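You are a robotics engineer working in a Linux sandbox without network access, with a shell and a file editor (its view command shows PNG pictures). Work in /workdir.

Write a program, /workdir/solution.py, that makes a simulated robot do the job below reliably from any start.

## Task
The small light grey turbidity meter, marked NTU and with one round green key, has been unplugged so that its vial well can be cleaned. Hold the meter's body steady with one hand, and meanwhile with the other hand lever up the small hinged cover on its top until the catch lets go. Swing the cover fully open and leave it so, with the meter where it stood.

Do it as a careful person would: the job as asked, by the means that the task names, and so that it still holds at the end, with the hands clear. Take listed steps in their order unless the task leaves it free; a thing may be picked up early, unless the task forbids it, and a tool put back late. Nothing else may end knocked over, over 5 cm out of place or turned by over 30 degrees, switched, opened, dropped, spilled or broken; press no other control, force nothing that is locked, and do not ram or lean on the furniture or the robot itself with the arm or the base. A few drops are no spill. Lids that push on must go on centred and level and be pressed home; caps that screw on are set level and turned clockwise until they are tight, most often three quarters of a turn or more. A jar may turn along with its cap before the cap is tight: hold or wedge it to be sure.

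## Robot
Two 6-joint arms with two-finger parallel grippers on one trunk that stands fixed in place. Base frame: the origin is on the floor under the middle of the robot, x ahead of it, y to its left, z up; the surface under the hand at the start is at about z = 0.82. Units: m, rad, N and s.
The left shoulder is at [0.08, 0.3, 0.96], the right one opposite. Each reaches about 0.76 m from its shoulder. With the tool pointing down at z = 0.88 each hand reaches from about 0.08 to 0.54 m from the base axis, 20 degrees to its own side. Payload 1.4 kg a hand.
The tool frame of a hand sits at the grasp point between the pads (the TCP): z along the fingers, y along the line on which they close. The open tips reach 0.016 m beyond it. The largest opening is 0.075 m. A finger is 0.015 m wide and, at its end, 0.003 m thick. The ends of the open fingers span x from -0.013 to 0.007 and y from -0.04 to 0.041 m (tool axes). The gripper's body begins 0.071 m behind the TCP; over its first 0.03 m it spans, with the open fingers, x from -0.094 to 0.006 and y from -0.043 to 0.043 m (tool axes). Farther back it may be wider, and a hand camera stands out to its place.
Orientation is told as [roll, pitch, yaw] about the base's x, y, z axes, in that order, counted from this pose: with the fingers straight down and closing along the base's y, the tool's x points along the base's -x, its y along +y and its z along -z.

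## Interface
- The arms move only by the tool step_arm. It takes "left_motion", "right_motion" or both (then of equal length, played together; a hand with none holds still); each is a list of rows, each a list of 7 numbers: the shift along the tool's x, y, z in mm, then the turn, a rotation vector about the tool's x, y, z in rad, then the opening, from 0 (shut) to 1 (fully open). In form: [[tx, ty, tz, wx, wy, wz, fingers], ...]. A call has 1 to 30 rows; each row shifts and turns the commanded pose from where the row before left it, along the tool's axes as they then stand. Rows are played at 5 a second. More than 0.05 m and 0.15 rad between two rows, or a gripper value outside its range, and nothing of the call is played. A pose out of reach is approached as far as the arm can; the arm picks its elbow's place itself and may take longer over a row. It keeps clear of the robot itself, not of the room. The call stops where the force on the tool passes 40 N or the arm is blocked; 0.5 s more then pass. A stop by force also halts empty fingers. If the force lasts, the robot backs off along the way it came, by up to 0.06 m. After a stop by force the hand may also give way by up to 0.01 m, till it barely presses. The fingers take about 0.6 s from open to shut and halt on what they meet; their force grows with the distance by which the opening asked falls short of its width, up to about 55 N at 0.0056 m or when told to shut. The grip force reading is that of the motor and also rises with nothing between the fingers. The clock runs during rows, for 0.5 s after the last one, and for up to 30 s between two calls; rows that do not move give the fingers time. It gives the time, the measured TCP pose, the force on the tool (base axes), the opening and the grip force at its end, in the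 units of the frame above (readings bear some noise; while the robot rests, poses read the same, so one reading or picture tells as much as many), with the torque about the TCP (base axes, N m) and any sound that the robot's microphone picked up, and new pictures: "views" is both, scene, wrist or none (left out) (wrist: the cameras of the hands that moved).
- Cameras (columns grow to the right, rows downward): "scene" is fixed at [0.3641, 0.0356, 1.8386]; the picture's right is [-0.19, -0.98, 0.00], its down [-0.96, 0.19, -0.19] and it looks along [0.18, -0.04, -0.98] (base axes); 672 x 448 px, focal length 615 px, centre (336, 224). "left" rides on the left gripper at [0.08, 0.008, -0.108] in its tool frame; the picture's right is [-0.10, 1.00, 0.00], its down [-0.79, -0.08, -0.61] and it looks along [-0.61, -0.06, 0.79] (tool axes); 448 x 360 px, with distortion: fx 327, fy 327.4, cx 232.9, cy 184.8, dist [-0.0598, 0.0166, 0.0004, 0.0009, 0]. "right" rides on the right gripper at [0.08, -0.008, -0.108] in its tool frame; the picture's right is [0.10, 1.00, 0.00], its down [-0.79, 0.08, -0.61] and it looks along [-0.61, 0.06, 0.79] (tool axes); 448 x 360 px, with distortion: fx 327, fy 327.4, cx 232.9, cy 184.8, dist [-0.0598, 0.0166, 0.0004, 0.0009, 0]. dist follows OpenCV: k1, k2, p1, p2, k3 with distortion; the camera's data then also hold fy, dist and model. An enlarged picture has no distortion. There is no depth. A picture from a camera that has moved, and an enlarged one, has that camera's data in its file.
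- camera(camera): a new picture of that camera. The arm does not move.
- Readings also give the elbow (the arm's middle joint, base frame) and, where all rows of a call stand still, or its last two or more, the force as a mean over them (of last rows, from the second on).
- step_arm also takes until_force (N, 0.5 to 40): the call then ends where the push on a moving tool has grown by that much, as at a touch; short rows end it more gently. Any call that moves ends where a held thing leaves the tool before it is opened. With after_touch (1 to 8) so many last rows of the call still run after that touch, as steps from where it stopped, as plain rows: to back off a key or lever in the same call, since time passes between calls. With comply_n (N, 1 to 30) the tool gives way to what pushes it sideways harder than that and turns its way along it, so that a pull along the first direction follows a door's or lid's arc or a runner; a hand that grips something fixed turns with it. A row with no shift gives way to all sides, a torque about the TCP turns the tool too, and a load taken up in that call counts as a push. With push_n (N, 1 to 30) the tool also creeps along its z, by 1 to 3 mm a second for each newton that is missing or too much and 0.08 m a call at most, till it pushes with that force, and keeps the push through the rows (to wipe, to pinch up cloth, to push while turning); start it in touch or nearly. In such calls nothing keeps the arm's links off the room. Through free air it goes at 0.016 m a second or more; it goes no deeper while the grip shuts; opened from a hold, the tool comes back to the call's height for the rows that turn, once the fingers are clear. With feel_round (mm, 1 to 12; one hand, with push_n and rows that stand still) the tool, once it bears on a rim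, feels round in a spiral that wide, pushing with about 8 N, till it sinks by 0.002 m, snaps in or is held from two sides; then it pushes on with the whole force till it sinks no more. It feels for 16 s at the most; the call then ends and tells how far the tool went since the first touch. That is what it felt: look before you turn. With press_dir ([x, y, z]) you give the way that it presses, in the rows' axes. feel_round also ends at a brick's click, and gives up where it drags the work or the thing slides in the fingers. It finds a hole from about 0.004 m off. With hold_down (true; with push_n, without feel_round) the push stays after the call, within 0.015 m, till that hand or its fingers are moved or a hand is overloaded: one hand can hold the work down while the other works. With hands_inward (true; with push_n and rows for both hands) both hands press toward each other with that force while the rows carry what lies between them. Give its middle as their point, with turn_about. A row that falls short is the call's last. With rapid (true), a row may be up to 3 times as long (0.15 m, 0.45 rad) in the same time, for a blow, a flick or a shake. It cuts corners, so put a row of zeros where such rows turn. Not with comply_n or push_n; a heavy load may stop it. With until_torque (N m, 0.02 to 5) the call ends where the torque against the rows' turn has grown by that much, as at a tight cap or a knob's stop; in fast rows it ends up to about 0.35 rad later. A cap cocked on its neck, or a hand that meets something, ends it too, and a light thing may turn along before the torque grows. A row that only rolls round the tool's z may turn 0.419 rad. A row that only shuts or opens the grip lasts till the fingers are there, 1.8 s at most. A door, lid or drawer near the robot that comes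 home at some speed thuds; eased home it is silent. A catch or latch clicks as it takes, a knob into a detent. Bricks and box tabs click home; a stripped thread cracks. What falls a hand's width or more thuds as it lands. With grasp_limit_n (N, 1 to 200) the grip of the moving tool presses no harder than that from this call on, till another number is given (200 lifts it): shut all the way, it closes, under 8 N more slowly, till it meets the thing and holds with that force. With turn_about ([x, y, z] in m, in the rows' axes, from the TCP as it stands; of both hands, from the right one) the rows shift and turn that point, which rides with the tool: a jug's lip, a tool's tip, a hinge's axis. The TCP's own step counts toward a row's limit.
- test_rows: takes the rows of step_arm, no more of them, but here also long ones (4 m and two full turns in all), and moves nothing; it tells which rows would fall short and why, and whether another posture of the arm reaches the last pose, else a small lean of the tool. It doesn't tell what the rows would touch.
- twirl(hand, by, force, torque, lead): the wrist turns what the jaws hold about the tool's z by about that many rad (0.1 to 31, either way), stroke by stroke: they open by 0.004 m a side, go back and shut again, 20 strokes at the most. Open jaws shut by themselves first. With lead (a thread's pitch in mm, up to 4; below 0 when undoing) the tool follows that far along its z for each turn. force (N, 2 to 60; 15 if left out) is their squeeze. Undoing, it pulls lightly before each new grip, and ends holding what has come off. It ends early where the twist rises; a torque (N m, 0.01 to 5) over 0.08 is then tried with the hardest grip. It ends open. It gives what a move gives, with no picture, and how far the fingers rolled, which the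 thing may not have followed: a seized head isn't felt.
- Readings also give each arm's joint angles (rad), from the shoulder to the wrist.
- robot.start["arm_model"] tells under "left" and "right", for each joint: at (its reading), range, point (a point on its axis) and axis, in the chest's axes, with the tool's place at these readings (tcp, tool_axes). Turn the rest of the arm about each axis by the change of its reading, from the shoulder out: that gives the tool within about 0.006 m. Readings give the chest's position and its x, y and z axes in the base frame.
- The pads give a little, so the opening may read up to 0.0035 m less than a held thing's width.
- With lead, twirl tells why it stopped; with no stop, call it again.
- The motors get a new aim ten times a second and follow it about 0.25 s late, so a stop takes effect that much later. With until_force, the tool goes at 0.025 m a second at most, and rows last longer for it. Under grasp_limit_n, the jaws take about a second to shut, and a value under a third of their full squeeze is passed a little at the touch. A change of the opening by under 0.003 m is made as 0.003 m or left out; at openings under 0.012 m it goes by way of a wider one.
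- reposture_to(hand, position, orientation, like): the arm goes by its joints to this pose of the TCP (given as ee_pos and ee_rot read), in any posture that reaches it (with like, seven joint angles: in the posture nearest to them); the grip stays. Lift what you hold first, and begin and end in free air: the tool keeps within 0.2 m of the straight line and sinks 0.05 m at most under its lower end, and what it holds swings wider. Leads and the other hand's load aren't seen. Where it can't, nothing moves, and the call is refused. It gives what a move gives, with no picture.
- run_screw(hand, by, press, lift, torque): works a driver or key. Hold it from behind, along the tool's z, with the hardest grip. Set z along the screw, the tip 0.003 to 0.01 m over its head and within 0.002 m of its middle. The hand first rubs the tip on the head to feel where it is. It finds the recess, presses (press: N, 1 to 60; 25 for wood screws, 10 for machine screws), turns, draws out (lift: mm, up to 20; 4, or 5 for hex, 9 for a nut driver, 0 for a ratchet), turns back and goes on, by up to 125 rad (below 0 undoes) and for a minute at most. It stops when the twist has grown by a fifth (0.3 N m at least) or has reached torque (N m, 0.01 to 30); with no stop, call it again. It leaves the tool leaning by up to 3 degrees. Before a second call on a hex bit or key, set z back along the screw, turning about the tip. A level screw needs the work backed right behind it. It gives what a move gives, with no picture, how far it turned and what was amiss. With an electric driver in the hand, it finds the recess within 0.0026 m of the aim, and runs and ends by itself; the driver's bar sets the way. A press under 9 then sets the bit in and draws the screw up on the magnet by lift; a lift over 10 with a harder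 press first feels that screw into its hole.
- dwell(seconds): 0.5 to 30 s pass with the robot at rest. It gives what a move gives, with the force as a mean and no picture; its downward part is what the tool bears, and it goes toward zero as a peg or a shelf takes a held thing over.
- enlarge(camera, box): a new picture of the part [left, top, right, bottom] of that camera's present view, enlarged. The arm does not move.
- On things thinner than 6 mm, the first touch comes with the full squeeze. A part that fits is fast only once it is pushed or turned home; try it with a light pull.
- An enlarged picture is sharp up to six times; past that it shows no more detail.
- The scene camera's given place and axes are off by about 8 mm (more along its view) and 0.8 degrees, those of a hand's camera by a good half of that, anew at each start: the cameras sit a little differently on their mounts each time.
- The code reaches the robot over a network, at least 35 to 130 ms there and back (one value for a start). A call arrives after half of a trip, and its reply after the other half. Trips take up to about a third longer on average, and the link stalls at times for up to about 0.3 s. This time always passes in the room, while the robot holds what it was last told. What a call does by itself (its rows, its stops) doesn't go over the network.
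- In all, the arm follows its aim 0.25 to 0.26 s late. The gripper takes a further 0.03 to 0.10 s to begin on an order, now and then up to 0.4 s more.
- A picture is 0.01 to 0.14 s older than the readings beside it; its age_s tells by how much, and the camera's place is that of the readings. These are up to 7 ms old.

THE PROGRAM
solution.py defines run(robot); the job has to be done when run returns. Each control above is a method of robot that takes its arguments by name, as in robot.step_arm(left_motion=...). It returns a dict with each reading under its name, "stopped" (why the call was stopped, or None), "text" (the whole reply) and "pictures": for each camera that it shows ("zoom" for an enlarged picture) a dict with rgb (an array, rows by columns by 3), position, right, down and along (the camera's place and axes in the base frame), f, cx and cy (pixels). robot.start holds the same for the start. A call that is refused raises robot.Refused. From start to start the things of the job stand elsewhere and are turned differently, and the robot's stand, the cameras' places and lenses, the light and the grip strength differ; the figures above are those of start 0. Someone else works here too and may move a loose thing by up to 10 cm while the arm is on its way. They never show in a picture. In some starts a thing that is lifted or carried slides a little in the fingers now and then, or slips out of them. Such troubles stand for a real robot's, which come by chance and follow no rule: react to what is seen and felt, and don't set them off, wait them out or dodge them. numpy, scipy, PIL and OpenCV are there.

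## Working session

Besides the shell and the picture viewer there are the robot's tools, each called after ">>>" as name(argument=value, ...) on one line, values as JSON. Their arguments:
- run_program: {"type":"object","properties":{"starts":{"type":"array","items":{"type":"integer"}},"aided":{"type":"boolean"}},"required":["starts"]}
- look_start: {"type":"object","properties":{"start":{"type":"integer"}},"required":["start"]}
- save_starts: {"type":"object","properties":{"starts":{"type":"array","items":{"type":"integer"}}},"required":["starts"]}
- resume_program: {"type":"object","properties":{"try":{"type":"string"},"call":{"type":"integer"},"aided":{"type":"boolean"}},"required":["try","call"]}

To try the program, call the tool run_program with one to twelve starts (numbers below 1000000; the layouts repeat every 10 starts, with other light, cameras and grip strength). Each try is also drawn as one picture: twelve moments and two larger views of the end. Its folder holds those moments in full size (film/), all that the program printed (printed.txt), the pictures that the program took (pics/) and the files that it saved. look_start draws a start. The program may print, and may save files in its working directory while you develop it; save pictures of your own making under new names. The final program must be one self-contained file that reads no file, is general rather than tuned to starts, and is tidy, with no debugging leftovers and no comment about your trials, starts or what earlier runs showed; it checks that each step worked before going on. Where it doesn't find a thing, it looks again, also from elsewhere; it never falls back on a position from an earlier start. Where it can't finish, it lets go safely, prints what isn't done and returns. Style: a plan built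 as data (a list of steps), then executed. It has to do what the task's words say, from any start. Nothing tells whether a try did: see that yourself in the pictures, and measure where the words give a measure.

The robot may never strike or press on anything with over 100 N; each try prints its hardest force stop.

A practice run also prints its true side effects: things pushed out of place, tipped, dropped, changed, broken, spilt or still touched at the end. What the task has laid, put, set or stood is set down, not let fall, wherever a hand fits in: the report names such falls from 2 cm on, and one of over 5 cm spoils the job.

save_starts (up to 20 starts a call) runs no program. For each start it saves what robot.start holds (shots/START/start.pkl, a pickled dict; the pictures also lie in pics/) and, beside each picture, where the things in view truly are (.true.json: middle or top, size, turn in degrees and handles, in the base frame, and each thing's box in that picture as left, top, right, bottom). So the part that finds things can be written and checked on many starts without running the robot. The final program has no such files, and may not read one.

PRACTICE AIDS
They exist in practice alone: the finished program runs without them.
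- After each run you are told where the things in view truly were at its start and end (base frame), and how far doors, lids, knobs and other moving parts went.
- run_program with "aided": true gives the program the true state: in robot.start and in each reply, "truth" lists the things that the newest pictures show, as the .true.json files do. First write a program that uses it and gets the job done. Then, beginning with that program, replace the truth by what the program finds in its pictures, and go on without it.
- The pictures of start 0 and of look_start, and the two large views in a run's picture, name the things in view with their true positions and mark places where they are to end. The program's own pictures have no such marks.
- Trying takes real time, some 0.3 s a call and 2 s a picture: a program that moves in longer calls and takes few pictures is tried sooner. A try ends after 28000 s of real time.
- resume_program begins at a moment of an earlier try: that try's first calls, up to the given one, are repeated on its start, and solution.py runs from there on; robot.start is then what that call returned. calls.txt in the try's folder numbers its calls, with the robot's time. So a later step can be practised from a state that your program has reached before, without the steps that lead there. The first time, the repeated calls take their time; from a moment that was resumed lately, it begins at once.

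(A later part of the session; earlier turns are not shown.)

>>> run_program(starts=[200,201,202,203,204,205,206,207,208,209])

```text
start 200: the program ran to its end; ended at 144 s after 69 calls; force stops 0; side effects: none; picture: runs/024_start200/film.png
truly, at the start (base frame, m): turbidity meter middle [0.599, -0.018, 0.862], turned -10.0 degrees; turbidity meter lid middle [0.609, 0.038, 0.933], turned to -0.0 degrees (shut 0.0, open 90.0); cuvette middle [0.33, 0.273, 0.849], turned -84.0 degrees; cuvette middle [0.33, 0.247, 0.849], turned -113.0 degrees; extraction flask middle [0.31, -0.36, 0.873], turned -90.0 degrees; cuvette middle [0.33, 0.22, 0.849], turned -113.0 degrees; cuvette rack middle [0.33, 0.22, 0.831], turned -90.0 degrees; cuvette middle [0.33, 0.194, 0.849], turned -89.0 degrees; bottle-top dispenser middle [0.538, -0.259, 0.97], turned -91.0 degrees; spectrophotometer wavelength dial middle [0.518, 0.425, 0.953], turned to 0.0 degrees (shut 0.0, open 270.0); spectrophotometer power key middle [0.597, 0.4, 0.97], slid to -0.0 (shut 0.0, open 0.002); turbidity meter power key middle [0.543, -0.102, 0.874], slid to -0.0 (shut 0.0, open 0.002); bottle-top dispenser volume dial middle [0.572, -0.298, 1.063], turned to 90.0 degrees (shut 0.0, open 180.0); spectrophotometer read key middle [0.522, 0.51, 0.944], slid to -0.0 (shut 0.0, open 0.002); spectrophotometer zero key middle [0.522, 0.55, 0.944], slid to -0.0 (shut 0.0, open 0.002); turbidity meter read key middle [0.622, -0.116, 0.874], slid to -0.0 (shut 0.0, open 0.002)
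truly, at the end (base frame, m): turbidity meter middle [0.599, -0.018, 0.862], turned -10.0 degrees; turbidity meter lid middle [0.621, 0.101, 0.949], turned to 90.0 degrees (shut 0.0, open 90.0); cuvette middle [0.33, 0.273, 0.849], turned -84.0 degrees; extraction flask middle [0.31, -0.36, 0.873], turned -90.0 degrees; cuvette middle [0.33, 0.247, 0.849], turned -113.0 degrees; cuvette middle [0.33, 0.22, 0.849], turned -113.0 degrees; cuvette middle [0.33, 0.194, 0.849], turned -89.0 degrees; cuvette rack middle [0.33, 0.22, 0.831], turned -90.0 degrees; spectrophotometer wavelength dial middle [0.518, 0.425, 0.953], turned to 0.0 degrees (shut 0.0, open 270.0); bottle-top dispenser volume dial middle [0.572, -0.298, 1.063], turned to 90.0 degrees (shut 0.0, open 180.0); bottle-top dispenser middle [0.538, -0.259, 0.97], turned -91.0 degrees; bottle-top dispenser plunger middle [0.572, -0.259, 1.165], slid to -0.0 (shut 0.0, open 0.035); spectrophotometer power key middle [0.597, 0.4, 0.97], slid to -0.0 (shut 0.0, open 0.002); spectrophotometer read key middle [0.522, 0.51, 0.944], slid to -0.0 (shut 0.0, open 0.002); spectrophotometer zero key middle [0.522, 0.55, 0.944], slid to -0.0 (shut 0.0, open 0.002); turbidity meter power key middle [0.543, -0.102, 0.874], slid to -0.0 (shut 0.0, open 0.002)
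truly, parts that move: turbidity meter lid turns from 0 (shut) to 90 (open) degrees: -0 at the start, -0 to 90 on the way, 90 at the end; spectrophotometer wavelength dial turns from 0 (shut) to 270 (open) degrees: 0 at the start, 0 to 0 on the way, 0 at the end; spectrophotometer power key slides from 0 (shut) to 2 (open) mm: -0 at the start, -0 to -0 on the way, -0 at the end; turbidity meter power key slides from 0 (shut) to 2 (open) mm: -0 at the start, -0 to -0 on the way, -0 at the end; bottle-top dispenser volume dial turns from 0 (shut) to 180 (open) degrees: 90 at the start, 90 to 90 on the way, 90 at the end; spectrophotometer read key slides from 0 (shut) to 2 (open) mm: -0 at the start, -0 to -0 on the way, -0 at the end; spectrophotometer zero key slides from 0 (shut) to 2 (open) mm: -0 at the start, -0 to -0 on the way, -0 at the end; turbidity meter read key slides from 0 (shut) to 2 (open) mm: -0 at the start, -0 to -0 on the way, -0 at the end
The cover is fully open and the hands are clear.

start 201: the program ran to its end; ended at 210 s after 108 calls; force stops 0; side effects: none; picture: runs/024_start201/film.png
truly, at the start (base frame, m): turbidity meter middle [0.536, -0.005, 0.862], turned -87.0 degrees; turbidity meter lid middle [0.593, -0.003, 0.933], turned to -0.0 degrees (shut 0.0, open 90.0); cuvette middle [0.33, 0.273, 0.849], turned -84.0 degrees; cuvette middle [0.33, 0.247, 0.849], turned -113.0 degrees; extraction flask middle [0.31, -0.36, 0.873], turned -90.0 degrees; cuvette middle [0.33, 0.22, 0.849], turned -113.0 degrees; cuvette rack middle [0.33, 0.22, 0.831], turned -90.0 degrees; cuvette middle [0.33, 0.194, 0.849], turned -89.0 degrees; bottle-top dispenser middle [0.538, -0.258, 0.97], turned -91.0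 degrees; turbidity meter read key middle [0.445, -0.05, 0.874], slid to -0.0 (shut 0.0, open 0.002); turbidity meter power key middle [0.441, 0.03, 0.874], slid to -0.0 (shut 0.0, open 0.002); bottle-top dispenser plunger middle [0.572, -0.259, 1.165], slid to -0.0 (shut 0.0, open 0.035); bench centrifuge middle [0.606, -0.6, 0.93], turned -90.0 degrees; spectrophotometer middle [0.635, 0.58, 0.905], turned -90.0 degrees; turbidity meter cord middle [0.718, -0.096, 0.835]
truly, at the end (base frame, m): turbidity meter middle [0.536, -0.005, 0.862], turned -87.0 degrees; turbidity meter lid middle [0.657, 0.0, 0.949], turned to 90.0 degrees (shut 0.0, open 90.0); extraction flask middle [0.31, -0.36, 0.873], turned -90.0 degrees; cuvette middle [0.33, 0.22, 0.849], turned -113.0 degrees; cuvette middle [0.33, 0.194, 0.849], turned -89.0 degrees; cuvette rack middle [0.33, 0.22, 0.831], turned -90.0 degrees; bottle-top dispenser volume dial middle [0.571, -0.297, 1.063], turned to 90.0 degrees (shut 0.0, open 180.0); bottle-top dispenser middle [0.538, -0.258, 0.97], turned -91.0 degrees; bottle-top dispenser plunger middle [0.572, -0.259, 1.165], slid to -0.0 (shut 0.0, open 0.035); turbidity meter read key middle [0.445, -0.05, 0.874], slid to -0.0 (shut 0.0, open 0.002); turbidity meter power key middle [0.442, 0.03, 0.874], slid to -0.0 (shut 0.0, open 0.002); bench centrifuge middle [0.606, -0.6, 0.93], turned -90.0 degrees; bench centrifuge lid middle [0.649, -0.6, 1.054], turned to -0.0 degrees (shut 0.0, open 88.0)
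truly, parts that move: turbidity meter lid turns from 0 (shut) to 90 (open) degrees: -0 at the start, -0 to 90 on the way, 90 at the end; turbidity meter read key slides from 0 (shut) to 2 (open) mm: -0 at the start, -0 to -0 on the way, -0 at the end; turbidity meter power key slides from 0 (shut) to 2 (open) mm: -0 at the start, -0 to -0 on the way, -0 at the end; bottle-top dispenser plunger slides from 0 (shut) to 35 (open) mm: -0 at the start, -0 to -0 on the way, -0 at the end; spectrophotometer wavelength dial turns from 0 (shut) to 270 (open) degrees: 0 at the start, 0 to 0 on the way, 0 at the end; spectrophotometer power key slides from 0 (shut) to 2 (open) mm: -0 at the start, -0 to -0 on the way, -0 at the end; spectrophotometer read key slides from 0 (shut) to 2 (open) mm: -0 at the start, -0 to -0 on the way, -0 at the end; bottle-top dispenser volume dial turns from 0 (shut) to 180 (open) degrees: 90 at the start, 90 to 90 on the way, 90 at the end
The cover is fully open and the hands are clear.

start 202: the program ran to its end; ended at 209 s after 114 calls; force stops 0; side effects: none; picture: runs/024_start202/film.png
truly, at the start (base frame, m): turbidity meter middle [0.475, -0.004, 0.862], turned -94.0 degrees; turbidity meter lid middle [0.532, -0.008, 0.933], turned to -0.0 degrees (shut 0.0, open 90.0); cuvette middle [0.48, 0.273, 0.849], turned -84.0 degrees; cuvette middle [0.48, 0.247, 0.849], turned -113.0 degrees; cuvette middle [0.48, 0.22, 0.849], turned -113.0 degrees; cuvette rack middle [0.48, 0.22, 0.831], turned -90.0 degrees; cuvette middle [0.48, 0.194, 0.849], turned -89.0 degrees; extraction flask middle [0.46, -0.36, 0.873], turned -90.0 degrees; turbidity meter power key middle [0.386, 0.043, 0.874], slid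 to -0.0 (shut 0.0, open 0.002); turbidity meter read key middle [0.379, -0.036, 0.874], slid to -0.0 (shut 0.0, open 0.002); photometry cupboard left drawer middle [0.591, 0.4, 0.67], slid to 0.0 (shut 0.0, open 0.39); centrifuge cupboard left drawer middle [0.591, -0.4, 0.67], slid to 0.0 (shut 0.0, open 0.39); bottle-top dispenser middle [0.686, -0.26, 0.97], turned -90.0 degrees; photometry cupboard right drawer middle [0.591, 0.0, 0.67], slid to 0.0 (shut 0.0, open 0.39)
truly, at the end (base frame, m): turbidity meter middle [0.475, -0.004, 0.862], turned -94.0 degrees; turbidity meter lid middle [0.596, -0.013, 0.949], turned to 90.0 degrees (shut 0.0, open 90.0); extraction flask middle [0.46, -0.36, 0.873], turned -90.0 degrees; cuvette middle [0.48, 0.273, 0.849], turned -84.0 degrees; cuvette middle [0.48, 0.247, 0.849], turned -113.0 degrees; cuvette middle [0.48, 0.22, 0.849], turned -113.0 degrees; cuvette middle [0.48, 0.194, 0.849], turned -89.0 degrees; cuvette rack middle [0.48, 0.22, 0.831], turned -90.0 degrees; turbidity meter read key middle [0.38, -0.036, 0.874], slid to -0.0 (shut 0.0, open 0.002); turbidity meter power key middle [0.386, 0.043, 0.874], slid to -0.0 (shut 0.0, open 0.002); bottle-top dispenser volume dial middle [0.72, -0.298, 1.063], turned to 90.0 degrees (shut 0.0, open 180.0); bottle-top dispenser middle [0.686, -0.26, 0.97], turned -90.0 degrees; bottle-top dispenser plunger middle [0.72, -0.26, 1.165], slid to -0.0 (shut 0.0, open 0.035); photometry cupboard left drawer middle [0.591, 0.4, 0.67], slid to 0.0 (shut 0.0, open 0.39); centrifuge cupboard left drawer middle [0.591, -0.4, 0.67], slid to 0.0 (shut 0.0, open 0.39)
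truly, parts that move: turbidity meter lid turns from 0 (shut) to 90 (open) degrees: -0 at the start, -0 to 90 on the way, 90 at the end; turbidity meter power key slides from 0 (shut) to 2 (open) mm: -0 at the start, -0 to -0 on the way, -0 at the end; turbidity meter read key slides from 0 (shut) to 2 (open) mm: -0 at the start, -0 to -0 on the way, -0 at the end; photometry cupboard left drawer slides from 0 (shut) to 390 (open) mm: 0 at the start, 0 to 0 on the way, 0 at the end; centrifuge cupboard left drawer slides from 0 (shut) to 390 (open) mm: 0 at the start, 0 to 0 on the way, 0 at the end; photometry cupboard right drawer slides from 0 (shut) to 390 (open) mm: 0 at the start, 0 to 0 on the way, 0 at the end; spectrophotometer wavelength dial turns from 0 (shut) to 270 (open) degrees: 0 at the start, 0 to 0 on the way, 0 at the end; spectrophotometer read key slides from 0 (shut) to 2 (open) mm: -0 at the start, -0 to -0 on the way, -0 at the end
The cover is fully open and the hands are clear.

start 203: the program ran to its end; ended at 138 s after 67 calls; force stops 0; side effects: none; picture: runs/024_start203/film.png
truly, at the start (base frame, m): turbidity meter middle [0.503, 0.051, 0.862], turned 23.0 degrees; turbidity meter lid middle [0.481, 0.103, 0.933], turned to -0.0 degrees (shut 0.0, open 90.0); cuvette middle [0.33, 0.297, 0.849], turned -113.0 degrees; cuvette middle [0.33, 0.323, 0.849], turned -84.0 degrees; cuvette middle [0.33, 0.27, 0.849], turned -113.0 degrees; cuvette rack middle [0.33, 0.27, 0.831], turned -90.0 degrees; extraction flask middle [0.31, -0.31, 0.873], turned -90.0 degrees; cuvette middle [0.33, 0.244, 0.849], turned -89.0 degrees; turbidity meter plug middle [0.5, 0.228, 0.85], turned 17.0 degrees;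 bottle-top dispenser middle [0.536, -0.21, 0.97], turned -90.0 degrees; turbidity meter cord middle [0.522, 0.146, 0.851]; spectrophotometer wavelength dial middle [0.518, 0.475, 0.953], turned to 0.0 degrees (shut 0.0, open 270.0); bottle-top dispenser volume dial middle [0.57, -0.248, 1.063], turned to 90.0 degrees (shut 0.0, open 180.0); spectrophotometer power key middle [0.597, 0.45, 0.97], slid to -0.0 (shut 0.0, open 0.002); turbidity meter power key middle [0.503, -0.05, 0.874], slid to -0.0 (shut 0.0, open 0.002); spectrophotometer read key middle [0.522, 0.56, 0.944], slid to -0.0 (shut 0.0, open 0.002)
truly, at the end (base frame, m): turbidity meter middle [0.503, 0.051, 0.862], turned 23.0 degrees; turbidity meter lid middle [0.455, 0.162, 0.949], turned to 90.0 degrees (shut 0.0, open 90.0); cuvette middle [0.33, 0.323, 0.849], turned -84.0 degrees; cuvette middle [0.33, 0.297, 0.849], turned -113.0 degrees; extraction flask middle [0.31, -0.31, 0.873], turned -90.0 degrees; cuvette middle [0.33, 0.27, 0.849], turned -113.0 degrees; cuvette middle [0.33, 0.244, 0.849], turned -89.0 degrees; cuvette rack middle [0.33, 0.27, 0.831], turned -90.0 degrees; bottle-top dispenser volume dial middle [0.57, -0.248, 1.063], turned to 90.0 degrees (shut 0.0, open 180.0); turbidity meter plug middle [0.502, 0.227, 0.853], turned 19.0 degrees; spectrophotometer wavelength dial middle [0.518, 0.475, 0.953], turned to 0.0 degrees (shut 0.0, open 270.0); bottle-top dispenser middle [0.536, -0.21, 0.97], turned -90.0 degrees; bottle-top dispenser plunger middle [0.57, -0.21, 1.165], slid to -0.0 (shut 0.0, open 0.035); spectrophotometer power key middle [0.597, 0.45, 0.97], slid to -0.0 (shut 0.0, open 0.002); turbidity meter cord middle [0.523, 0.145, 0.851]; spectrophotometer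 read key middle [0.522, 0.56, 0.944], slid to -0.0 (shut 0.0, open 0.002)
truly, parts that move: turbidity meter lid turns from 0 (shut) to 90 (open) degrees: -0 at the start, -0 to 90 on the way, 90 at the end; spectrophotometer wavelength dial turns from 0 (shut) to 270 (open) degrees: 0 at the start, 0 to 0 on the way, 0 at the end; bottle-top dispenser volume dial turns from 0 (shut) to 180 (open) degrees: 90 at the start, 90 to 90 on the way, 90 at the end; spectrophotometer power key slides from 0 (shut) to 2 (open) mm: -0 at the start, -0 to -0 on the way, -0 at the end; turbidity meter power key slides from 0 (shut) to 2 (open) mm: -0 at the start, -0 to -0 on the way, -0 at the end; spectrophotometer read key slides from 0 (shut) to 2 (open) mm: -0 at the start, -0 to -0 on the way, -0 at the end; bottle-top dispenser plunger slides from 0 (shut) to 35 (open) mm: -0 at the start, -0 to -0 on the way, -0 at the end; turbidity meter read key slides from 0 (shut) to 2 (open) mm: -0 at the start, -0 to -0 on the way, -0 at the end
The cover is fully open and the hands are clear.

start 204: the program ran to its end; ended at 145 s after 73 calls; force stops 0; side effects: none; picture: runs/024_start204/film.png
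truly, at the start (base frame, m): turbidity meter middle [0.535, 0.152, 0.862], turned 147.0 degrees; turbidity meter lid middle [0.504, 0.104, 0.933], turned to -0.0 degrees (shut 0.0, open 90.0); cuvette middle [0.33, 0.294, 0.849], turned -89.0 degrees; cuvette middle [0.33, 0.32, 0.849], turned -113.0 degrees; cuvette rack middle [0.33, 0.32, 0.831], turned -90.0 degrees; extraction flask middle [0.31, -0.26, 0.873], turned -90.0 degrees; cuvette middle [0.33, 0.347, 0.849], turned -113.0 degrees; turbidity meter read key middle [0.552, 0.252, 0.874], slid to -0.0 (shut 0.0, open 0.002); bottle-top dispenser middle [0.536, -0.16, 0.97], turned -90.0 degrees; turbidity meter power key middle [0.619, 0.208, 0.874], slid to -0.0 (shut 0.0, open 0.002); bottle-top dispenser volume dial middle [0.57, -0.198, 1.063], turned to 90.0 degrees (shut 0.0, open 180.0); spectrophotometer wavelength dial middle [0.518, 0.525, 0.953], turned to 0.0 degrees (shut 0.0, open 270.0); spectrophotometer power key middle [0.597, 0.5, 0.97], slid to -0.0 (shut 0.0, open 0.002); turbidity meter cord middle [0.562, 0.039, 0.835]; turbidity meter plug middle [0.645, -0.007, 0.842], turned -15.0 degrees; bottle-top dispenser plunger middle [0.57, -0.16, 1.165], slid to -0.0 (shut 0.0, open 0.035)
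truly, at the end (base frame, m): turbidity meter middle [0.535, 0.152, 0.862], turned 147.0 degrees; turbidity meter lid middle [0.468, 0.05, 0.949], turned to 90.0 degrees (shut 0.0, open 90.0); cuvette middle [0.33, 0.294, 0.849], turned -89.0 degrees; cuvette middle [0.33, 0.32, 0.849], turned -113.0 degrees; extraction flask middle [0.31, -0.26, 0.873], turned -90.0 degrees; cuvette rack middle [0.33, 0.32, 0.831], turned -90.0 degrees; bottle-top dispenser volume dial middle [0.57, -0.198, 1.063], turned to 90.0 degrees (shut 0.0, open 180.0); turbidity meter read key middle [0.552, 0.251, 0.874], slid to -0.0 (shut 0.0, open 0.002); bottle-top dispenser middle [0.536, -0.16, 0.97], turned -90.0 degrees; bottle-top dispenser plunger middle [0.57, -0.16, 1.165], slid to -0.0 (shut 0.0, open 0.035); spectrophotometer wavelength dial middle [0.518, 0.525, 0.953], turned to 0.0 degrees (shut 0.0, open 270.0); turbidity meter power key middle [0.619, 0.207, 0.874], slid to -0.0 (shut 0.0, open 0.002); spectrophotometer power key middle [0.597, 0.5, 0.97], slid to -0.0 (shut 0.0, open 0.002); spectrophotometer read key middle [0.522, 0.61, 0.944], slid to -0.0 (shut 0.0, open 0.002); turbidity meter cord middle [0.562, 0.039, 0.835]; bench centrifuge middle [0.606, -0.5, 0.93], turned -90.0 degrees
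truly, parts that move: turbidity meter lid turns from 0 (shut) to 90 (open) degrees: -0 at the start, -0 to 90 on the way, 90 at the end; turbidity meter read key slides from 0 (shut) to 2 (open) mm: -0 at the start, -0 to -0 on the way, -0 at the end; turbidity meter power key slides from 0 (shut) to 2 (open) mm: -0 at the start, -0 to -0 on the way, -0 at the end; bottle-top dispenser volume dial turns from 0 (shut) to 180 (open) degrees: 90 at the start, 90 to 90 on the way, 90 at the end; spectrophotometer wavelength dial turns from 0 (shut) to 270 (open) degrees: 0 at the start, 0 to 0 on the way, 0 at the end; spectrophotometer power key slides from 0 (shut) to 2 (open) mm: -0 at the start, -0 to -0 on the way, -0 at the end; bottle-top dispenser plunger slides from 0 (shut) to 35 (open) mm: -0 at the start, -0 to -0 on the way, -0 at the end; spectrophotometer read key slides from 0 (shut) to 2 (open) mm: -0 at the start, -0 to -0 on the way, -0 at the end
The cover is fully open and the hands are clear.

start 205: the program ran to its end; ended at 212 s after 109 calls; force stops 0; side effects: none; picture: runs/024_start205/film.png
truly, at the start (base frame, m): turbidity meter middle [0.503, 0.069, 0.862], turned -170.0 degrees; turbidity meter lid middle [0.513, 0.013, 0.933], turned to -0.0 degrees (shut 0.0, open 90.0); cuvette middle [0.38, 0.294, 0.849], turned -89.0 degrees; cuvette middle [0.38, 0.32, 0.849], turned -113.0 degrees; extraction flask middle [0.36, -0.26, 0.873], turned -90.0 degrees; cuvette rack middle [0.38, 0.32, 0.831], turned -90.0 degrees; cuvette middle [0.38, 0.347, 0.849], turned -113.0 degrees; cuvette middle [0.38, 0.373, 0.849], turned -84.0 degrees; turbidity meter read key middle [0.447, 0.153, 0.874], slid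 to -0.0 (shut 0.0, open 0.002); turbidity meter power key middle [0.526, 0.167, 0.874], slid to -0.0 (shut 0.0, open 0.002); bottle-top dispenser middle [0.586, -0.16, 0.97], turned -90.0 degrees; bottle-top dispenser volume dial middle [0.62, -0.198, 1.063], turned to 90.0 degrees (shut 0.0, open 180.0); turbidity meter cord middle [0.591, -0.013, 0.836]; turbidity meter plug middle [0.684, -0.013, 0.841], turned -5.0 degrees; bottle-top dispenser plunger middle [0.62, -0.16, 1.165], slid to -0.0 (shut 0.0, open 0.035); bench centrifuge middle [0.656, -0.5, 0.93], turned -90.0 degrees
truly, at the end (base frame, m): turbidity meter middle [0.503, 0.069, 0.862], turned -170.0 degrees; turbidity meter lid middle [0.525, -0.05, 0.949], turned to 90.0 degrees (shut 0.0, open 90.0); extraction flask middle [0.36, -0.26, 0.873], turned -90.0 degrees; cuvette middle [0.38, 0.294, 0.849], turned -89.0 degrees; cuvette middle [0.38, 0.32, 0.849], turned -113.0 degrees; cuvette middle [0.38, 0.347, 0.849], turned -113.0 degrees; cuvette middle [0.38, 0.373, 0.849], turned -84.0 degrees; cuvette rack middle [0.38, 0.32, 0.831], turned -90.0 degrees; turbidity meter read key middle [0.447, 0.153, 0.874], slid to -0.0 (shut 0.0, open 0.002); turbidity meter power key middle [0.526, 0.167, 0.874], slid to -0.0 (shut 0.0, open 0.002); bottle-top dispenser volume dial middle [0.62, -0.198, 1.063], turned to 90.0 degrees (shut 0.0, open 180.0); bottle-top dispenser middle [0.586, -0.16, 0.97], turned -90.0 degrees; bottle-top dispenser plunger middle [0.62, -0.16, 1.165], slid to -0.0 (shut 0.0, open 0.035); turbidity meter cord middle [0.591, -0.013, 0.836]; bench centrifuge middle [0.656, -0.5, 0.93], turned -90.0 degrees
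truly, parts that move: turbidity meter lid turns from 0 (shut) to 90 (open) degrees: -0 at the start, -0 to 90 on the way, 90 at the end; turbidity meter read key slides from 0 (shut) to 2 (open) mm: -0 at the start, -0 to -0 on the way, -0 at the end; turbidity meter power key slides from 0 (shut) to 2 (open) mm: -0 at the start, -0 to -0 on the way, -0 at the end; bottle-top dispenser volume dial turns from 0 (shut) to 180 (open) degrees: 90 at the start, 90 to 90 on the way, 90 at the end; bottle-top dispenser plunger slides from 0 (shut) to 35 (open) mm: -0 at the start, -0 to -0 on the way, -0 at the end; spectrophotometer wavelength dial turns from 0 (shut) to 270 (open) degrees: 0 at the start, 0 to 0 on the way, 0 at the end; spectrophotometer power key slides from 0 (shut) to 2 (open) mm: -0 at the start, -0 to -0 on the way, -0 at the end; bench centrifuge speed dial turns from 0 (shut) to 270 (open) degrees: 0 at the start, 0 to 0 on the way, 0 at the end
The cover is fully open and the hands are clear.

start 206: the program ran to its end; ended at 209 s after 110 calls; force stops 0; side effects: none; picture: runs/024_start206/film.png
truly, at the start (base frame, m): turbidity meter middle [0.532, 0.083, 0.862], turned -96.0 degrees; turbidity meter lid middle [0.589, 0.076, 0.933], turned to -0.0 degrees (shut 0.0, open 90.0); cuvette middle [0.33, 0.273, 0.849], turned -84.0 degrees; cuvette middle [0.33, 0.247, 0.849], turned -113.0 degrees; cuvette middle [0.33, 0.22, 0.849], turned -113.0 degrees; extraction flask middle [0.31, -0.36, 0.873], turned -90.0 degrees; cuvette rack middle [0.33, 0.22, 0.831], turned -90.0 degrees; cuvette middle [0.33, 0.194, 0.849], turned -89.0 degrees; turbidity meter power key middle [0.444, 0.133, 0.874], slid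 to -0.0 (shut 0.0, open 0.002); bottle-top dispenser middle [0.536, -0.26, 0.97], turned -90.0 degrees; spectrophotometer wavelength dial middle [0.518, 0.425, 0.953], turned to 0.0 degrees (shut 0.0, open 270.0); spectrophotometer power key middle [0.597, 0.4, 0.97], slid to -0.0 (shut 0.0, open 0.002); bottle-top dispenser volume dial middle [0.571, -0.298, 1.063], turned to 90.0 degrees (shut 0.0, open 180.0); turbidity meter read key middle [0.435, 0.053, 0.874], slid to -0.0 (shut 0.0, open 0.002); spectrophotometer read key middle [0.522, 0.51, 0.944], slid to -0.0 (shut 0.0, open 0.002); spectrophotometer zero key middle [0.522, 0.55, 0.944], slid to -0.0 (shut 0.0, open 0.002)
truly, at the end (base frame, m): turbidity meter middle [0.532, 0.082, 0.862], turned -96.0 degrees; turbidity meter lid middle [0.652, 0.069, 0.949], turned to 90.0 degrees (shut 0.0, open 90.0); cuvette middle [0.33, 0.273, 0.849], turned -84.0 degrees; extraction flask middle [0.31, -0.36, 0.873], turned -90.0 degrees; cuvette middle [0.33, 0.247, 0.849], turned -113.0 degrees; cuvette middle [0.33, 0.22, 0.849], turned -113.0 degrees; cuvette middle [0.33, 0.194, 0.849], turned -89.0 degrees; cuvette rack middle [0.33, 0.22, 0.831], turned -90.0 degrees; spectrophotometer wavelength dial middle [0.518, 0.425, 0.953], turned to 0.0 degrees (shut 0.0, open 270.0); bottle-top dispenser volume dial middle [0.571, -0.298, 1.063], turned to 90.0 degrees (shut 0.0, open 180.0); turbidity meter power key middle [0.444, 0.133, 0.874], slid to -0.0 (shut 0.0, open 0.002); bottle-top dispenser middle [0.536, -0.26, 0.97], turned -90.0 degrees; bottle-top dispenser plunger middle [0.571, -0.26, 1.165], slid to -0.0 (shut 0.0, open 0.035); spectrophotometer power key middle [0.597, 0.4, 0.97], slid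 to -0.0 (shut 0.0, open 0.002); spectrophotometer read key middle [0.522, 0.51, 0.944], slid to -0.0 (shut 0.0, open 0.002); spectrophotometer zero key middle [0.522, 0.55, 0.944], slid to -0.0 (shut 0.0, open 0.002)
truly, parts that move: turbidity meter lid turns from 0 (shut) to 90 (open) degrees: -0 at the start, -0 to 90 on the way, 90 at the end; turbidity meter power key slides from 0 (shut) to 2 (open) mm: -0 at the start, -0 to -0 on the way, -0 at the end; spectrophotometer wavelength dial turns from 0 (shut) to 270 (open) degrees: 0 at the start, 0 to 0 on the way, 0 at the end; spectrophotometer power key slides from 0 (shut) to 2 (open) mm: -0 at the start, -0 to -0 on the way, -0 at the end; bottle-top dispenser volume dial turns from 0 (shut) to 180 (open) degrees: 90 at the start, 90 to 90 on the way, 90 at the end; turbidity meter read key slides from 0 (shut) to 2 (open) mm: -0 at the start, -0 to -0 on the way, -0 at the end; spectrophotometer read key slides from 0 (shut) to 2 (open) mm: -0 at the start, -0 to -0 on the way, -0 at the end; spectrophotometer zero key slides from 0 (shut) to 2 (open) mm: -0 at the start, -0 to -0 on the way, -0 at the end
The cover is fully open and the hands are clear.

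start 207: the program ran to its end; ended at 134 s after 64 calls; force stops 0; side effects: none; picture: runs/024_start207/film.png
truly, at the start (base frame, m): turbidity meter middle [0.572, 0.044, 0.862], turned 74.0 degrees; turbidity meter lid middle [0.517, 0.06, 0.933], turned to -0.0 degrees (shut 0.0, open 90.0); cuvette middle [0.33, 0.273, 0.849], turned -84.0 degrees; cuvette middle [0.33, 0.247, 0.849], turned -113.0 degrees; extraction flask middle [0.31, -0.36, 0.873], turned -90.0 degrees; cuvette middle [0.33, 0.22, 0.849], turned -113.0 degrees; cuvette rack middle [0.33, 0.22, 0.831], turned -90.0 degrees; cuvette middle [0.33, 0.194, 0.849], turned -89.0 degrees; turbidity meter plug middle [0.397, 0.156, 0.841], turned 32.0 degrees; bottle-top dispenser middle [0.536, -0.26, 0.97], turned -90.0 degrees; spectrophotometer wavelength dial middle [0.518, 0.425, 0.953], turned to 0.0 degrees (shut 0.0, open 270.0); turbidity meter cord middle [0.48, 0.125, 0.837]; spectrophotometer power key middle [0.597, 0.4, 0.97], slid to -0.0 (shut 0.0, open 0.002); spectrophotometer read key middle [0.522, 0.51, 0.944], slid to -0.0 (shut 0.0, open 0.002); bench centrifuge middle [0.606, -0.6, 0.93], turned -90.0 degrees; turbidity meter read key middle [0.672, 0.056, 0.874], slid to -0.0 (shut 0.0, open 0.002)
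truly, at the end (base frame, m): turbidity meter middle [0.572, 0.043, 0.862], turned 74.0 degrees; turbidity meter lid middle [0.455, 0.077, 0.949], turned to 90.0 degrees (shut 0.0, open 90.0); cuvette middle [0.33, 0.273, 0.849], turned -84.0 degrees; cuvette middle [0.33, 0.247, 0.849], turned -113.0 degrees; cuvette middle [0.33, 0.22, 0.849], turned -113.0 degrees; cuvette middle [0.33, 0.194, 0.849], turned -89.0 degrees; cuvette rack middle [0.33, 0.22, 0.831], turned -90.0 degrees; spectrophotometer wavelength dial middle [0.518, 0.425, 0.953], turned to 0.0 degrees (shut 0.0, open 270.0); bottle-top dispenser volume dial middle [0.57, -0.298, 1.063], turned to 90.0 degrees (shut 0.0, open 180.0); turbidity meter plug middle [0.397, 0.156, 0.841], turned 32.0 degrees; bottle-top dispenser middle [0.536, -0.26, 0.97], turned -90.0 degrees; spectrophotometer power key middle [0.597, 0.4, 0.97], slid to -0.0 (shut 0.0, open 0.002); spectrophotometer read key middle [0.522, 0.51, 0.944], slid to -0.0 (shut 0.0, open 0.002); turbidity meter cord middle [0.48, 0.125, 0.837]; bench centrifuge middle [0.606, -0.6, 0.93], turned -90.0 degrees; spectrophotometer middle [0.635, 0.58, 0.905], turned -90.0 degrees
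truly, parts that move: turbidity meter lid turns from 0 (shut) to 90 (open) degrees: -0 at the start, -0 to 90 on the way, 90 at the end; spectrophotometer wavelength dial turns from 0 (shut) to 270 (open) degrees: 0 at the start, 0 to 0 on the way, 0 at the end; spectrophotometer power key slides from 0 (shut) to 2 (open) mm: -0 at the start, -0 to -0 on the way, -0 at the end; spectrophotometer read key slides from 0 (shut) to 2 (open) mm: -0 at the start, -0 to -0 on the way, -0 at the end; turbidity meter read key slides from 0 (shut) to 2 (open) mm: -0 at the start, -0 to -0 on the way, -0 at the end; turbidity meter power key slides from 0 (shut) to 2 (open) mm: -0 at the start, -0 to -0 on the way, -0 at the end; bottle-top dispenser volume dial turns from 0 (shut) to 180 (open) degrees: 90 at the start, 90 to 90 on the way, 90 at the end; bottle-top dispenser plunger slides from 0 (shut) to 35 (open) mm: -0 at the start, -0 to -0 on the way, -0 at the end
The cover is fully open and the hands are clear.

start 208: the program ran to its end; ended at 135 s after 67 calls; force stops 0; side effects: none; picture: runs/024_start208/film.png
truly, at the start (base frame, m): turbidity meter middle [0.618, 0.143, 0.862], turned 146.0 degrees; turbidity meter lid middle [0.586, 0.096, 0.933], turned to -0.0 degrees (shut 0.0, open 90.0); cuvette middle [0.38, 0.294, 0.849], turned -89.0 degrees; cuvette middle [0.38, 0.32, 0.849], turned -113.0 degrees; extraction flask middle [0.36, -0.26, 0.873], turned -90.0 degrees; cuvette middle [0.38, 0.347, 0.849], turned -113.0 degrees; cuvette rack middle [0.38, 0.32, 0.831], turned -90.0 degrees; cuvette middle [0.38, 0.373, 0.849], turned -84.0 degrees; bottle-top dispenser middle [0.586, -0.16, 0.97], turned -90.0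 degrees; turbidity meter read key middle [0.637, 0.242, 0.874], slid to -0.0 (shut 0.0, open 0.002); centrifuge cupboard left drawer middle [0.491, -0.3, 0.67], slid to 0.0 (shut 0.0, open 0.39); bottle-top dispenser volume dial middle [0.62, -0.198, 1.063], turned to 90.0 degrees (shut 0.0, open 180.0); photometry cupboard left drawer middle [0.491, 0.5, 0.67], slid to 0.0 (shut 0.0, open 0.39); photometry cupboard right drawer middle [0.491, 0.1, 0.67], slid to 0.0 (shut 0.0, open 0.39); turbidity meter power key middle [0.703, 0.198, 0.874], slid to -0.0 (shut 0.0, open 0.002); bottle-top dispenser plunger middle [0.62, -0.16, 1.165], slid to -0.0 (shut 0.0, open 0.035)
truly, at the end (base frame, m): turbidity meter middle [0.618, 0.143, 0.862], turned 146.0 degrees; turbidity meter lid middle [0.55, 0.043, 0.949], turned to 90.0 degrees (shut 0.0, open 90.0); cuvette middle [0.38, 0.294, 0.849], turned -89.0 degrees; cuvette middle [0.38, 0.32, 0.849], turned -113.0 degrees; cuvette middle [0.38, 0.347, 0.849], turned -113.0 degrees; cuvette middle [0.38, 0.373, 0.849], turned -84.0 degrees; extraction flask middle [0.36, -0.26, 0.873], turned -90.0 degrees; cuvette rack middle [0.38, 0.32, 0.831], turned -90.0 degrees; bottle-top dispenser volume dial middle [0.62, -0.198, 1.063], turned to 90.0 degrees (shut 0.0, open 180.0); bottle-top dispenser middle [0.586, -0.16, 0.97], turned -90.0 degrees; bottle-top dispenser plunger middle [0.62, -0.16, 1.165], slid to -0.0 (shut 0.0, open 0.035); turbidity meter read key middle [0.637, 0.242, 0.874], slid to -0.0 (shut 0.0, open 0.002); turbidity meter power key middle [0.703, 0.198, 0.874], slid to -0.0 (shut 0.0, open 0.002); photometry cupboard left drawer middle [0.491, 0.5, 0.67], slid to 0.0 (shut 0.0, open 0.39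); photometry cupboard right drawer middle [0.491, 0.1, 0.67], slid to 0.0 (shut 0.0, open 0.39); bench centrifuge middle [0.656, -0.5, 0.93], turned -90.0 degrees
truly, parts that move: turbidity meter lid turns from 0 (shut) to 90 (open) degrees: -0 at the start, -0 to 90 on the way, 90 at the end; turbidity meter read key slides from 0 (shut) to 2 (open) mm: -0 at the start, -0 to -0 on the way, -0 at the end; centrifuge cupboard left drawer slides from 0 (shut) to 390 (open) mm: 0 at the start, 0 to 0 on the way, 0 at the end; bottle-top dispenser volume dial turns from 0 (shut) to 180 (open) degrees: 90 at the start, 90 to 90 on the way, 90 at the end; photometry cupboard left drawer slides from 0 (shut) to 390 (open) mm: 0 at the start, 0 to 0 on the way, 0 at the end; photometry cupboard right drawer slides from 0 (shut) to 390 (open) mm: 0 at the start, 0 to 0 on the way, 0 at the end; turbidity meter power key slides from 0 (shut) to 2 (open) mm: -0 at the start, -0 to -0 on the way, -0 at the end; bottle-top dispenser plunger slides from 0 (shut) to 35 (open) mm: -0 at the start, -0 to -0 on the way, -0 at the end
The cover is fully open and the hands are clear.

start 209: the program ran to its end; ended at 219 s after 110 calls; force stops 0; side effects: none; picture: runs/024_start209/film.png
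truly, at the start (base frame, m): turbidity meter middle [0.613, 0.035, 0.862], turned -131.0 degrees; turbidity meter lid middle [0.656, -0.002, 0.933], turned to -0.0 degrees (shut 0.0, open 90.0); cuvette middle [0.38, 0.297, 0.849], turned -113.0 degrees; cuvette middle [0.38, 0.323, 0.849], turned -84.0 degrees; extraction flask middle [0.36, -0.31, 0.873], turned -90.0 degrees; cuvette middle [0.38, 0.27, 0.849], turned -113.0 degrees; cuvette rack middle [0.38, 0.27, 0.831], turned -90.0 degrees; cuvette middle [0.38, 0.244, 0.849], turned -89.0 degrees; bottle-top dispenser middle [0.586, -0.21, 0.97], turned -90.0 degrees; turbidity meter power key middle [0.57, 0.127, 0.874], slid to -0.0 (shut 0.0, open 0.002); spectrophotometer wavelength dial middle [0.568, 0.475, 0.953], turned to 0.0 degrees (shut 0.0, open 270.0); turbidity meter read key middle [0.517, 0.067, 0.874], slid to -0.0 (shut 0.0, open 0.002); bottle-top dispenser volume dial middle [0.62, -0.248, 1.063], turned to 90.0 degrees (shut 0.0, open 180.0); spectrophotometer power key middle [0.647, 0.45, 0.97], slid to -0.0 (shut 0.0, open 0.002); bench centrifuge middle [0.656, -0.55, 0.93], turned -90.0 degrees; bottle-top dispenser plunger middle [0.62, -0.21, 1.165], slid to -0.0 (shut 0.0, open 0.035)
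truly, at the end (base frame, m): turbidity meter middle [0.613, 0.035, 0.862], turned -131.0 degrees; turbidity meter lid middle [0.704, -0.045, 0.949], turned to 90.0 degrees (shut 0.0, open 90.0); cuvette middle [0.38, 0.297, 0.849], turned -113.0 degrees; cuvette middle [0.38, 0.323, 0.849], turned -84.0 degrees; cuvette middle [0.38, 0.27, 0.849], turned -113.0 degrees; cuvette middle [0.38, 0.244, 0.849], turned -89.0 degrees; cuvette rack middle [0.38, 0.27, 0.831], turned -90.0 degrees; bottle-top dispenser volume dial middle [0.62, -0.248, 1.063], turned to 90.0 degrees (shut 0.0, open 180.0); spectrophotometer wavelength dial middle [0.568, 0.475, 0.953], turned to 0.0 degrees (shut 0.0, open 270.0); bottle-top dispenser middle [0.586, -0.21, 0.97], turned -90.0 degrees; turbidity meter power key middle [0.57, 0.127, 0.874], slid to -0.0 (shut 0.0, open 0.002); bottle-top dispenser plunger middle [0.62, -0.21, 1.165], slid to -0.0 (shut 0.0, open 0.035); turbidity meter read key middle [0.517, 0.067, 0.874], slid to -0.0 (shut 0.0, open 0.002); spectrophotometer power key middle [0.647, 0.45, 0.97], slid to -0.0 (shut 0.0, open 0.002); bench centrifuge middle [0.656, -0.55, 0.93], turned -90.0 degrees; bench centrifuge lid middle [0.699, -0.55, 1.054], turned to -0.0 degrees (shut 0.0, open 88.0)
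truly, parts that move: turbidity meter lid turns from 0 (shut) to 90 (open) degrees: -0 at the start, -0 to 90 on the way, 90 at the end; turbidity meter power key slides from 0 (shut) to 2 (open) mm: -0 at the start, -0 to -0 on the way, -0 at the end; spectrophotometer wavelength dial turns from 0 (shut) to 270 (open) degrees: 0 at the start, 0 to 0 on the way, 0 at the end; turbidity meter read key slides from 0 (shut) to 2 (open) mm: -0 at the start, -0 to -0 on the way, -0 at the end; bottle-top dispenser volume dial turns from 0 (shut) to 180 (open) degrees: 90 at the start, 90 to 90 on the way, 90 at the end; spectrophotometer power key slides from 0 (shut) to 2 (open) mm: -0 at the start, -0 to -0 on the way, -0 at the end; bottle-top dispenser plunger slides from 0 (shut) to 35 (open) mm: -0 at the start, -0 to -0 on the way, -0 at the end; spectrophotometer read key slides from 0 (shut) to 2 (open) mm: -0 at the start, -0 to -0 on the way, -0 at the end
The cover is fully open and the hands are clear.
```

View /workdir/runs/024_start203/film.png

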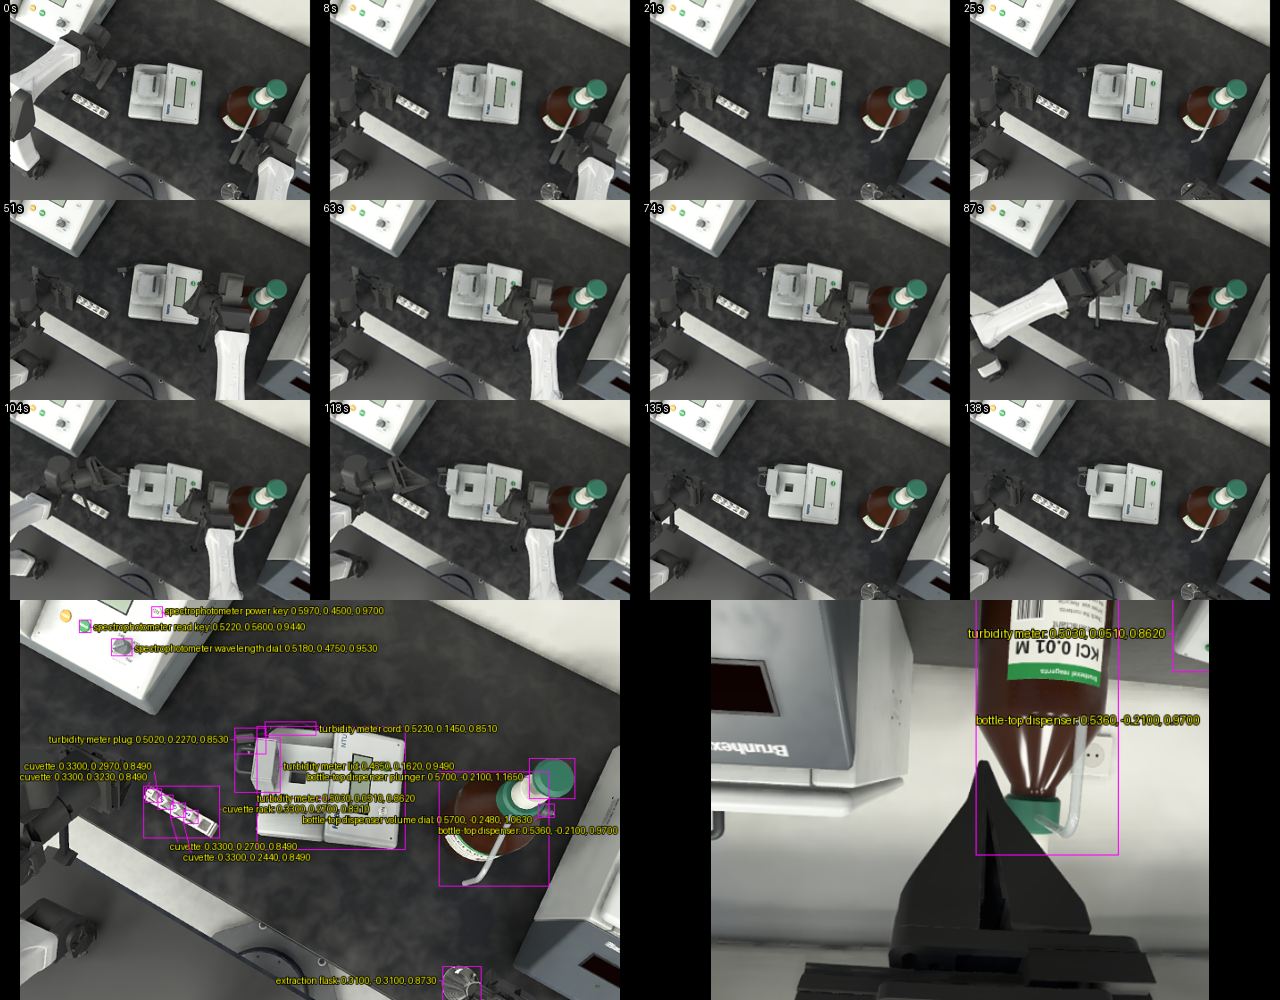

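View /workdir/runs/024_start205/film.png

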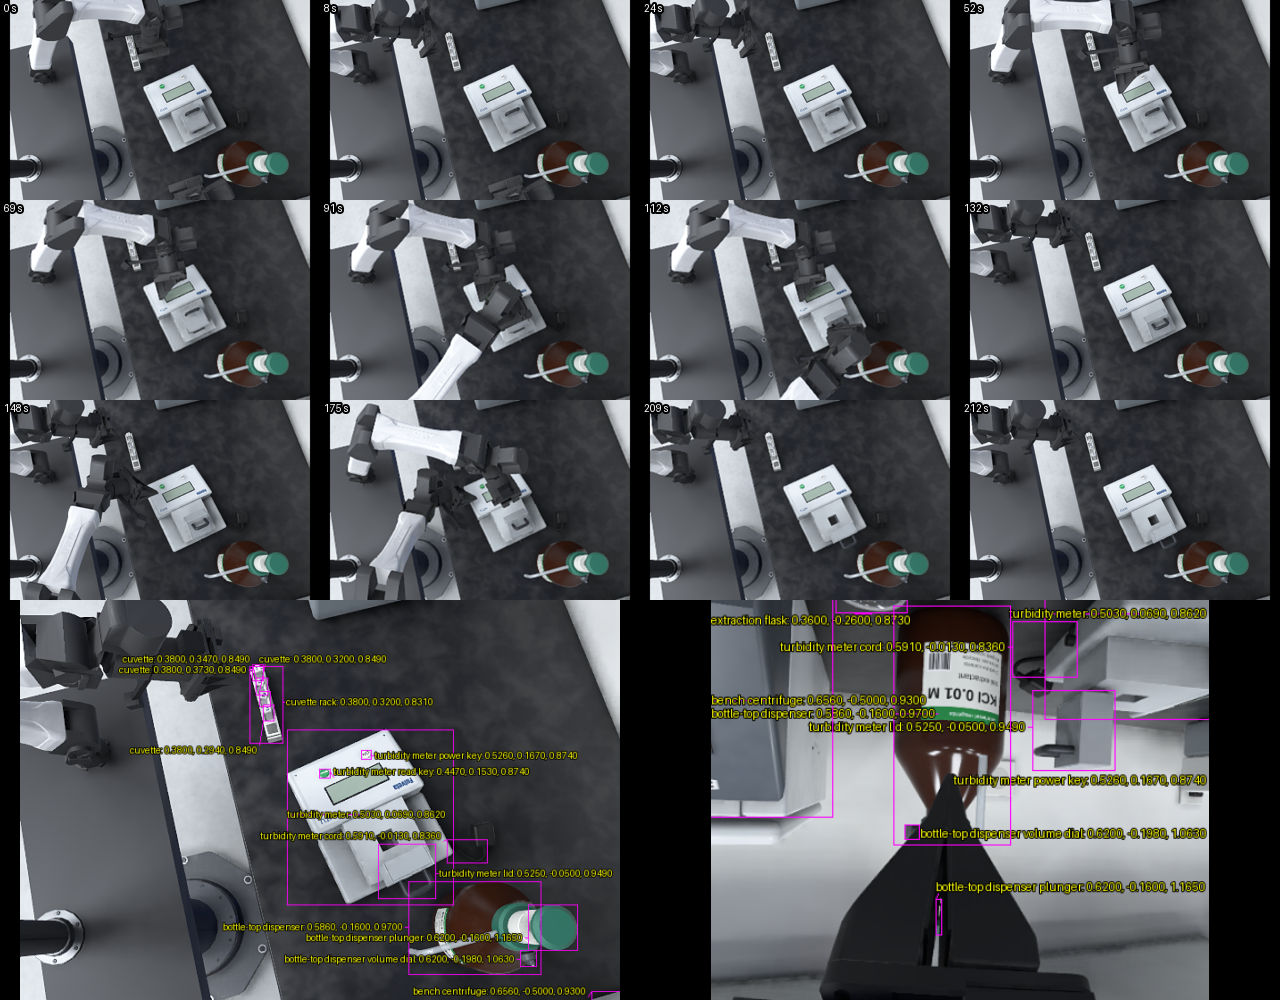

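```bash
cd /workdir && for d in runs/024_*; do echo "$d: $(cat $d/printed.txt | tr '\n' '|')"; done; md5sum solution.py
```

```text
runs/024_start200: The cover is fully open and the hands are clear.|
runs/024_start201: The cover is fully open and the hands are clear.|
runs/024_start202: The cover is fully open and the hands are clear.|
runs/024_start203: The cover is fully open and the hands are clear.|
runs/024_start204: The cover is fully open and the hands are clear.|
runs/024_start205: The cover is fully open and the hands are clear.|
runs/024_start206: The cover is fully open and the hands are clear.|
runs/024_start207: The cover is fully open and the hands are clear.|
runs/024_start208: The cover is fully open and the hands are clear.|
runs/024_start209: The cover is fully open and the hands are clear.|
17e45ce9cac99c12f3cb75f3ba5f7622  solution.py
```

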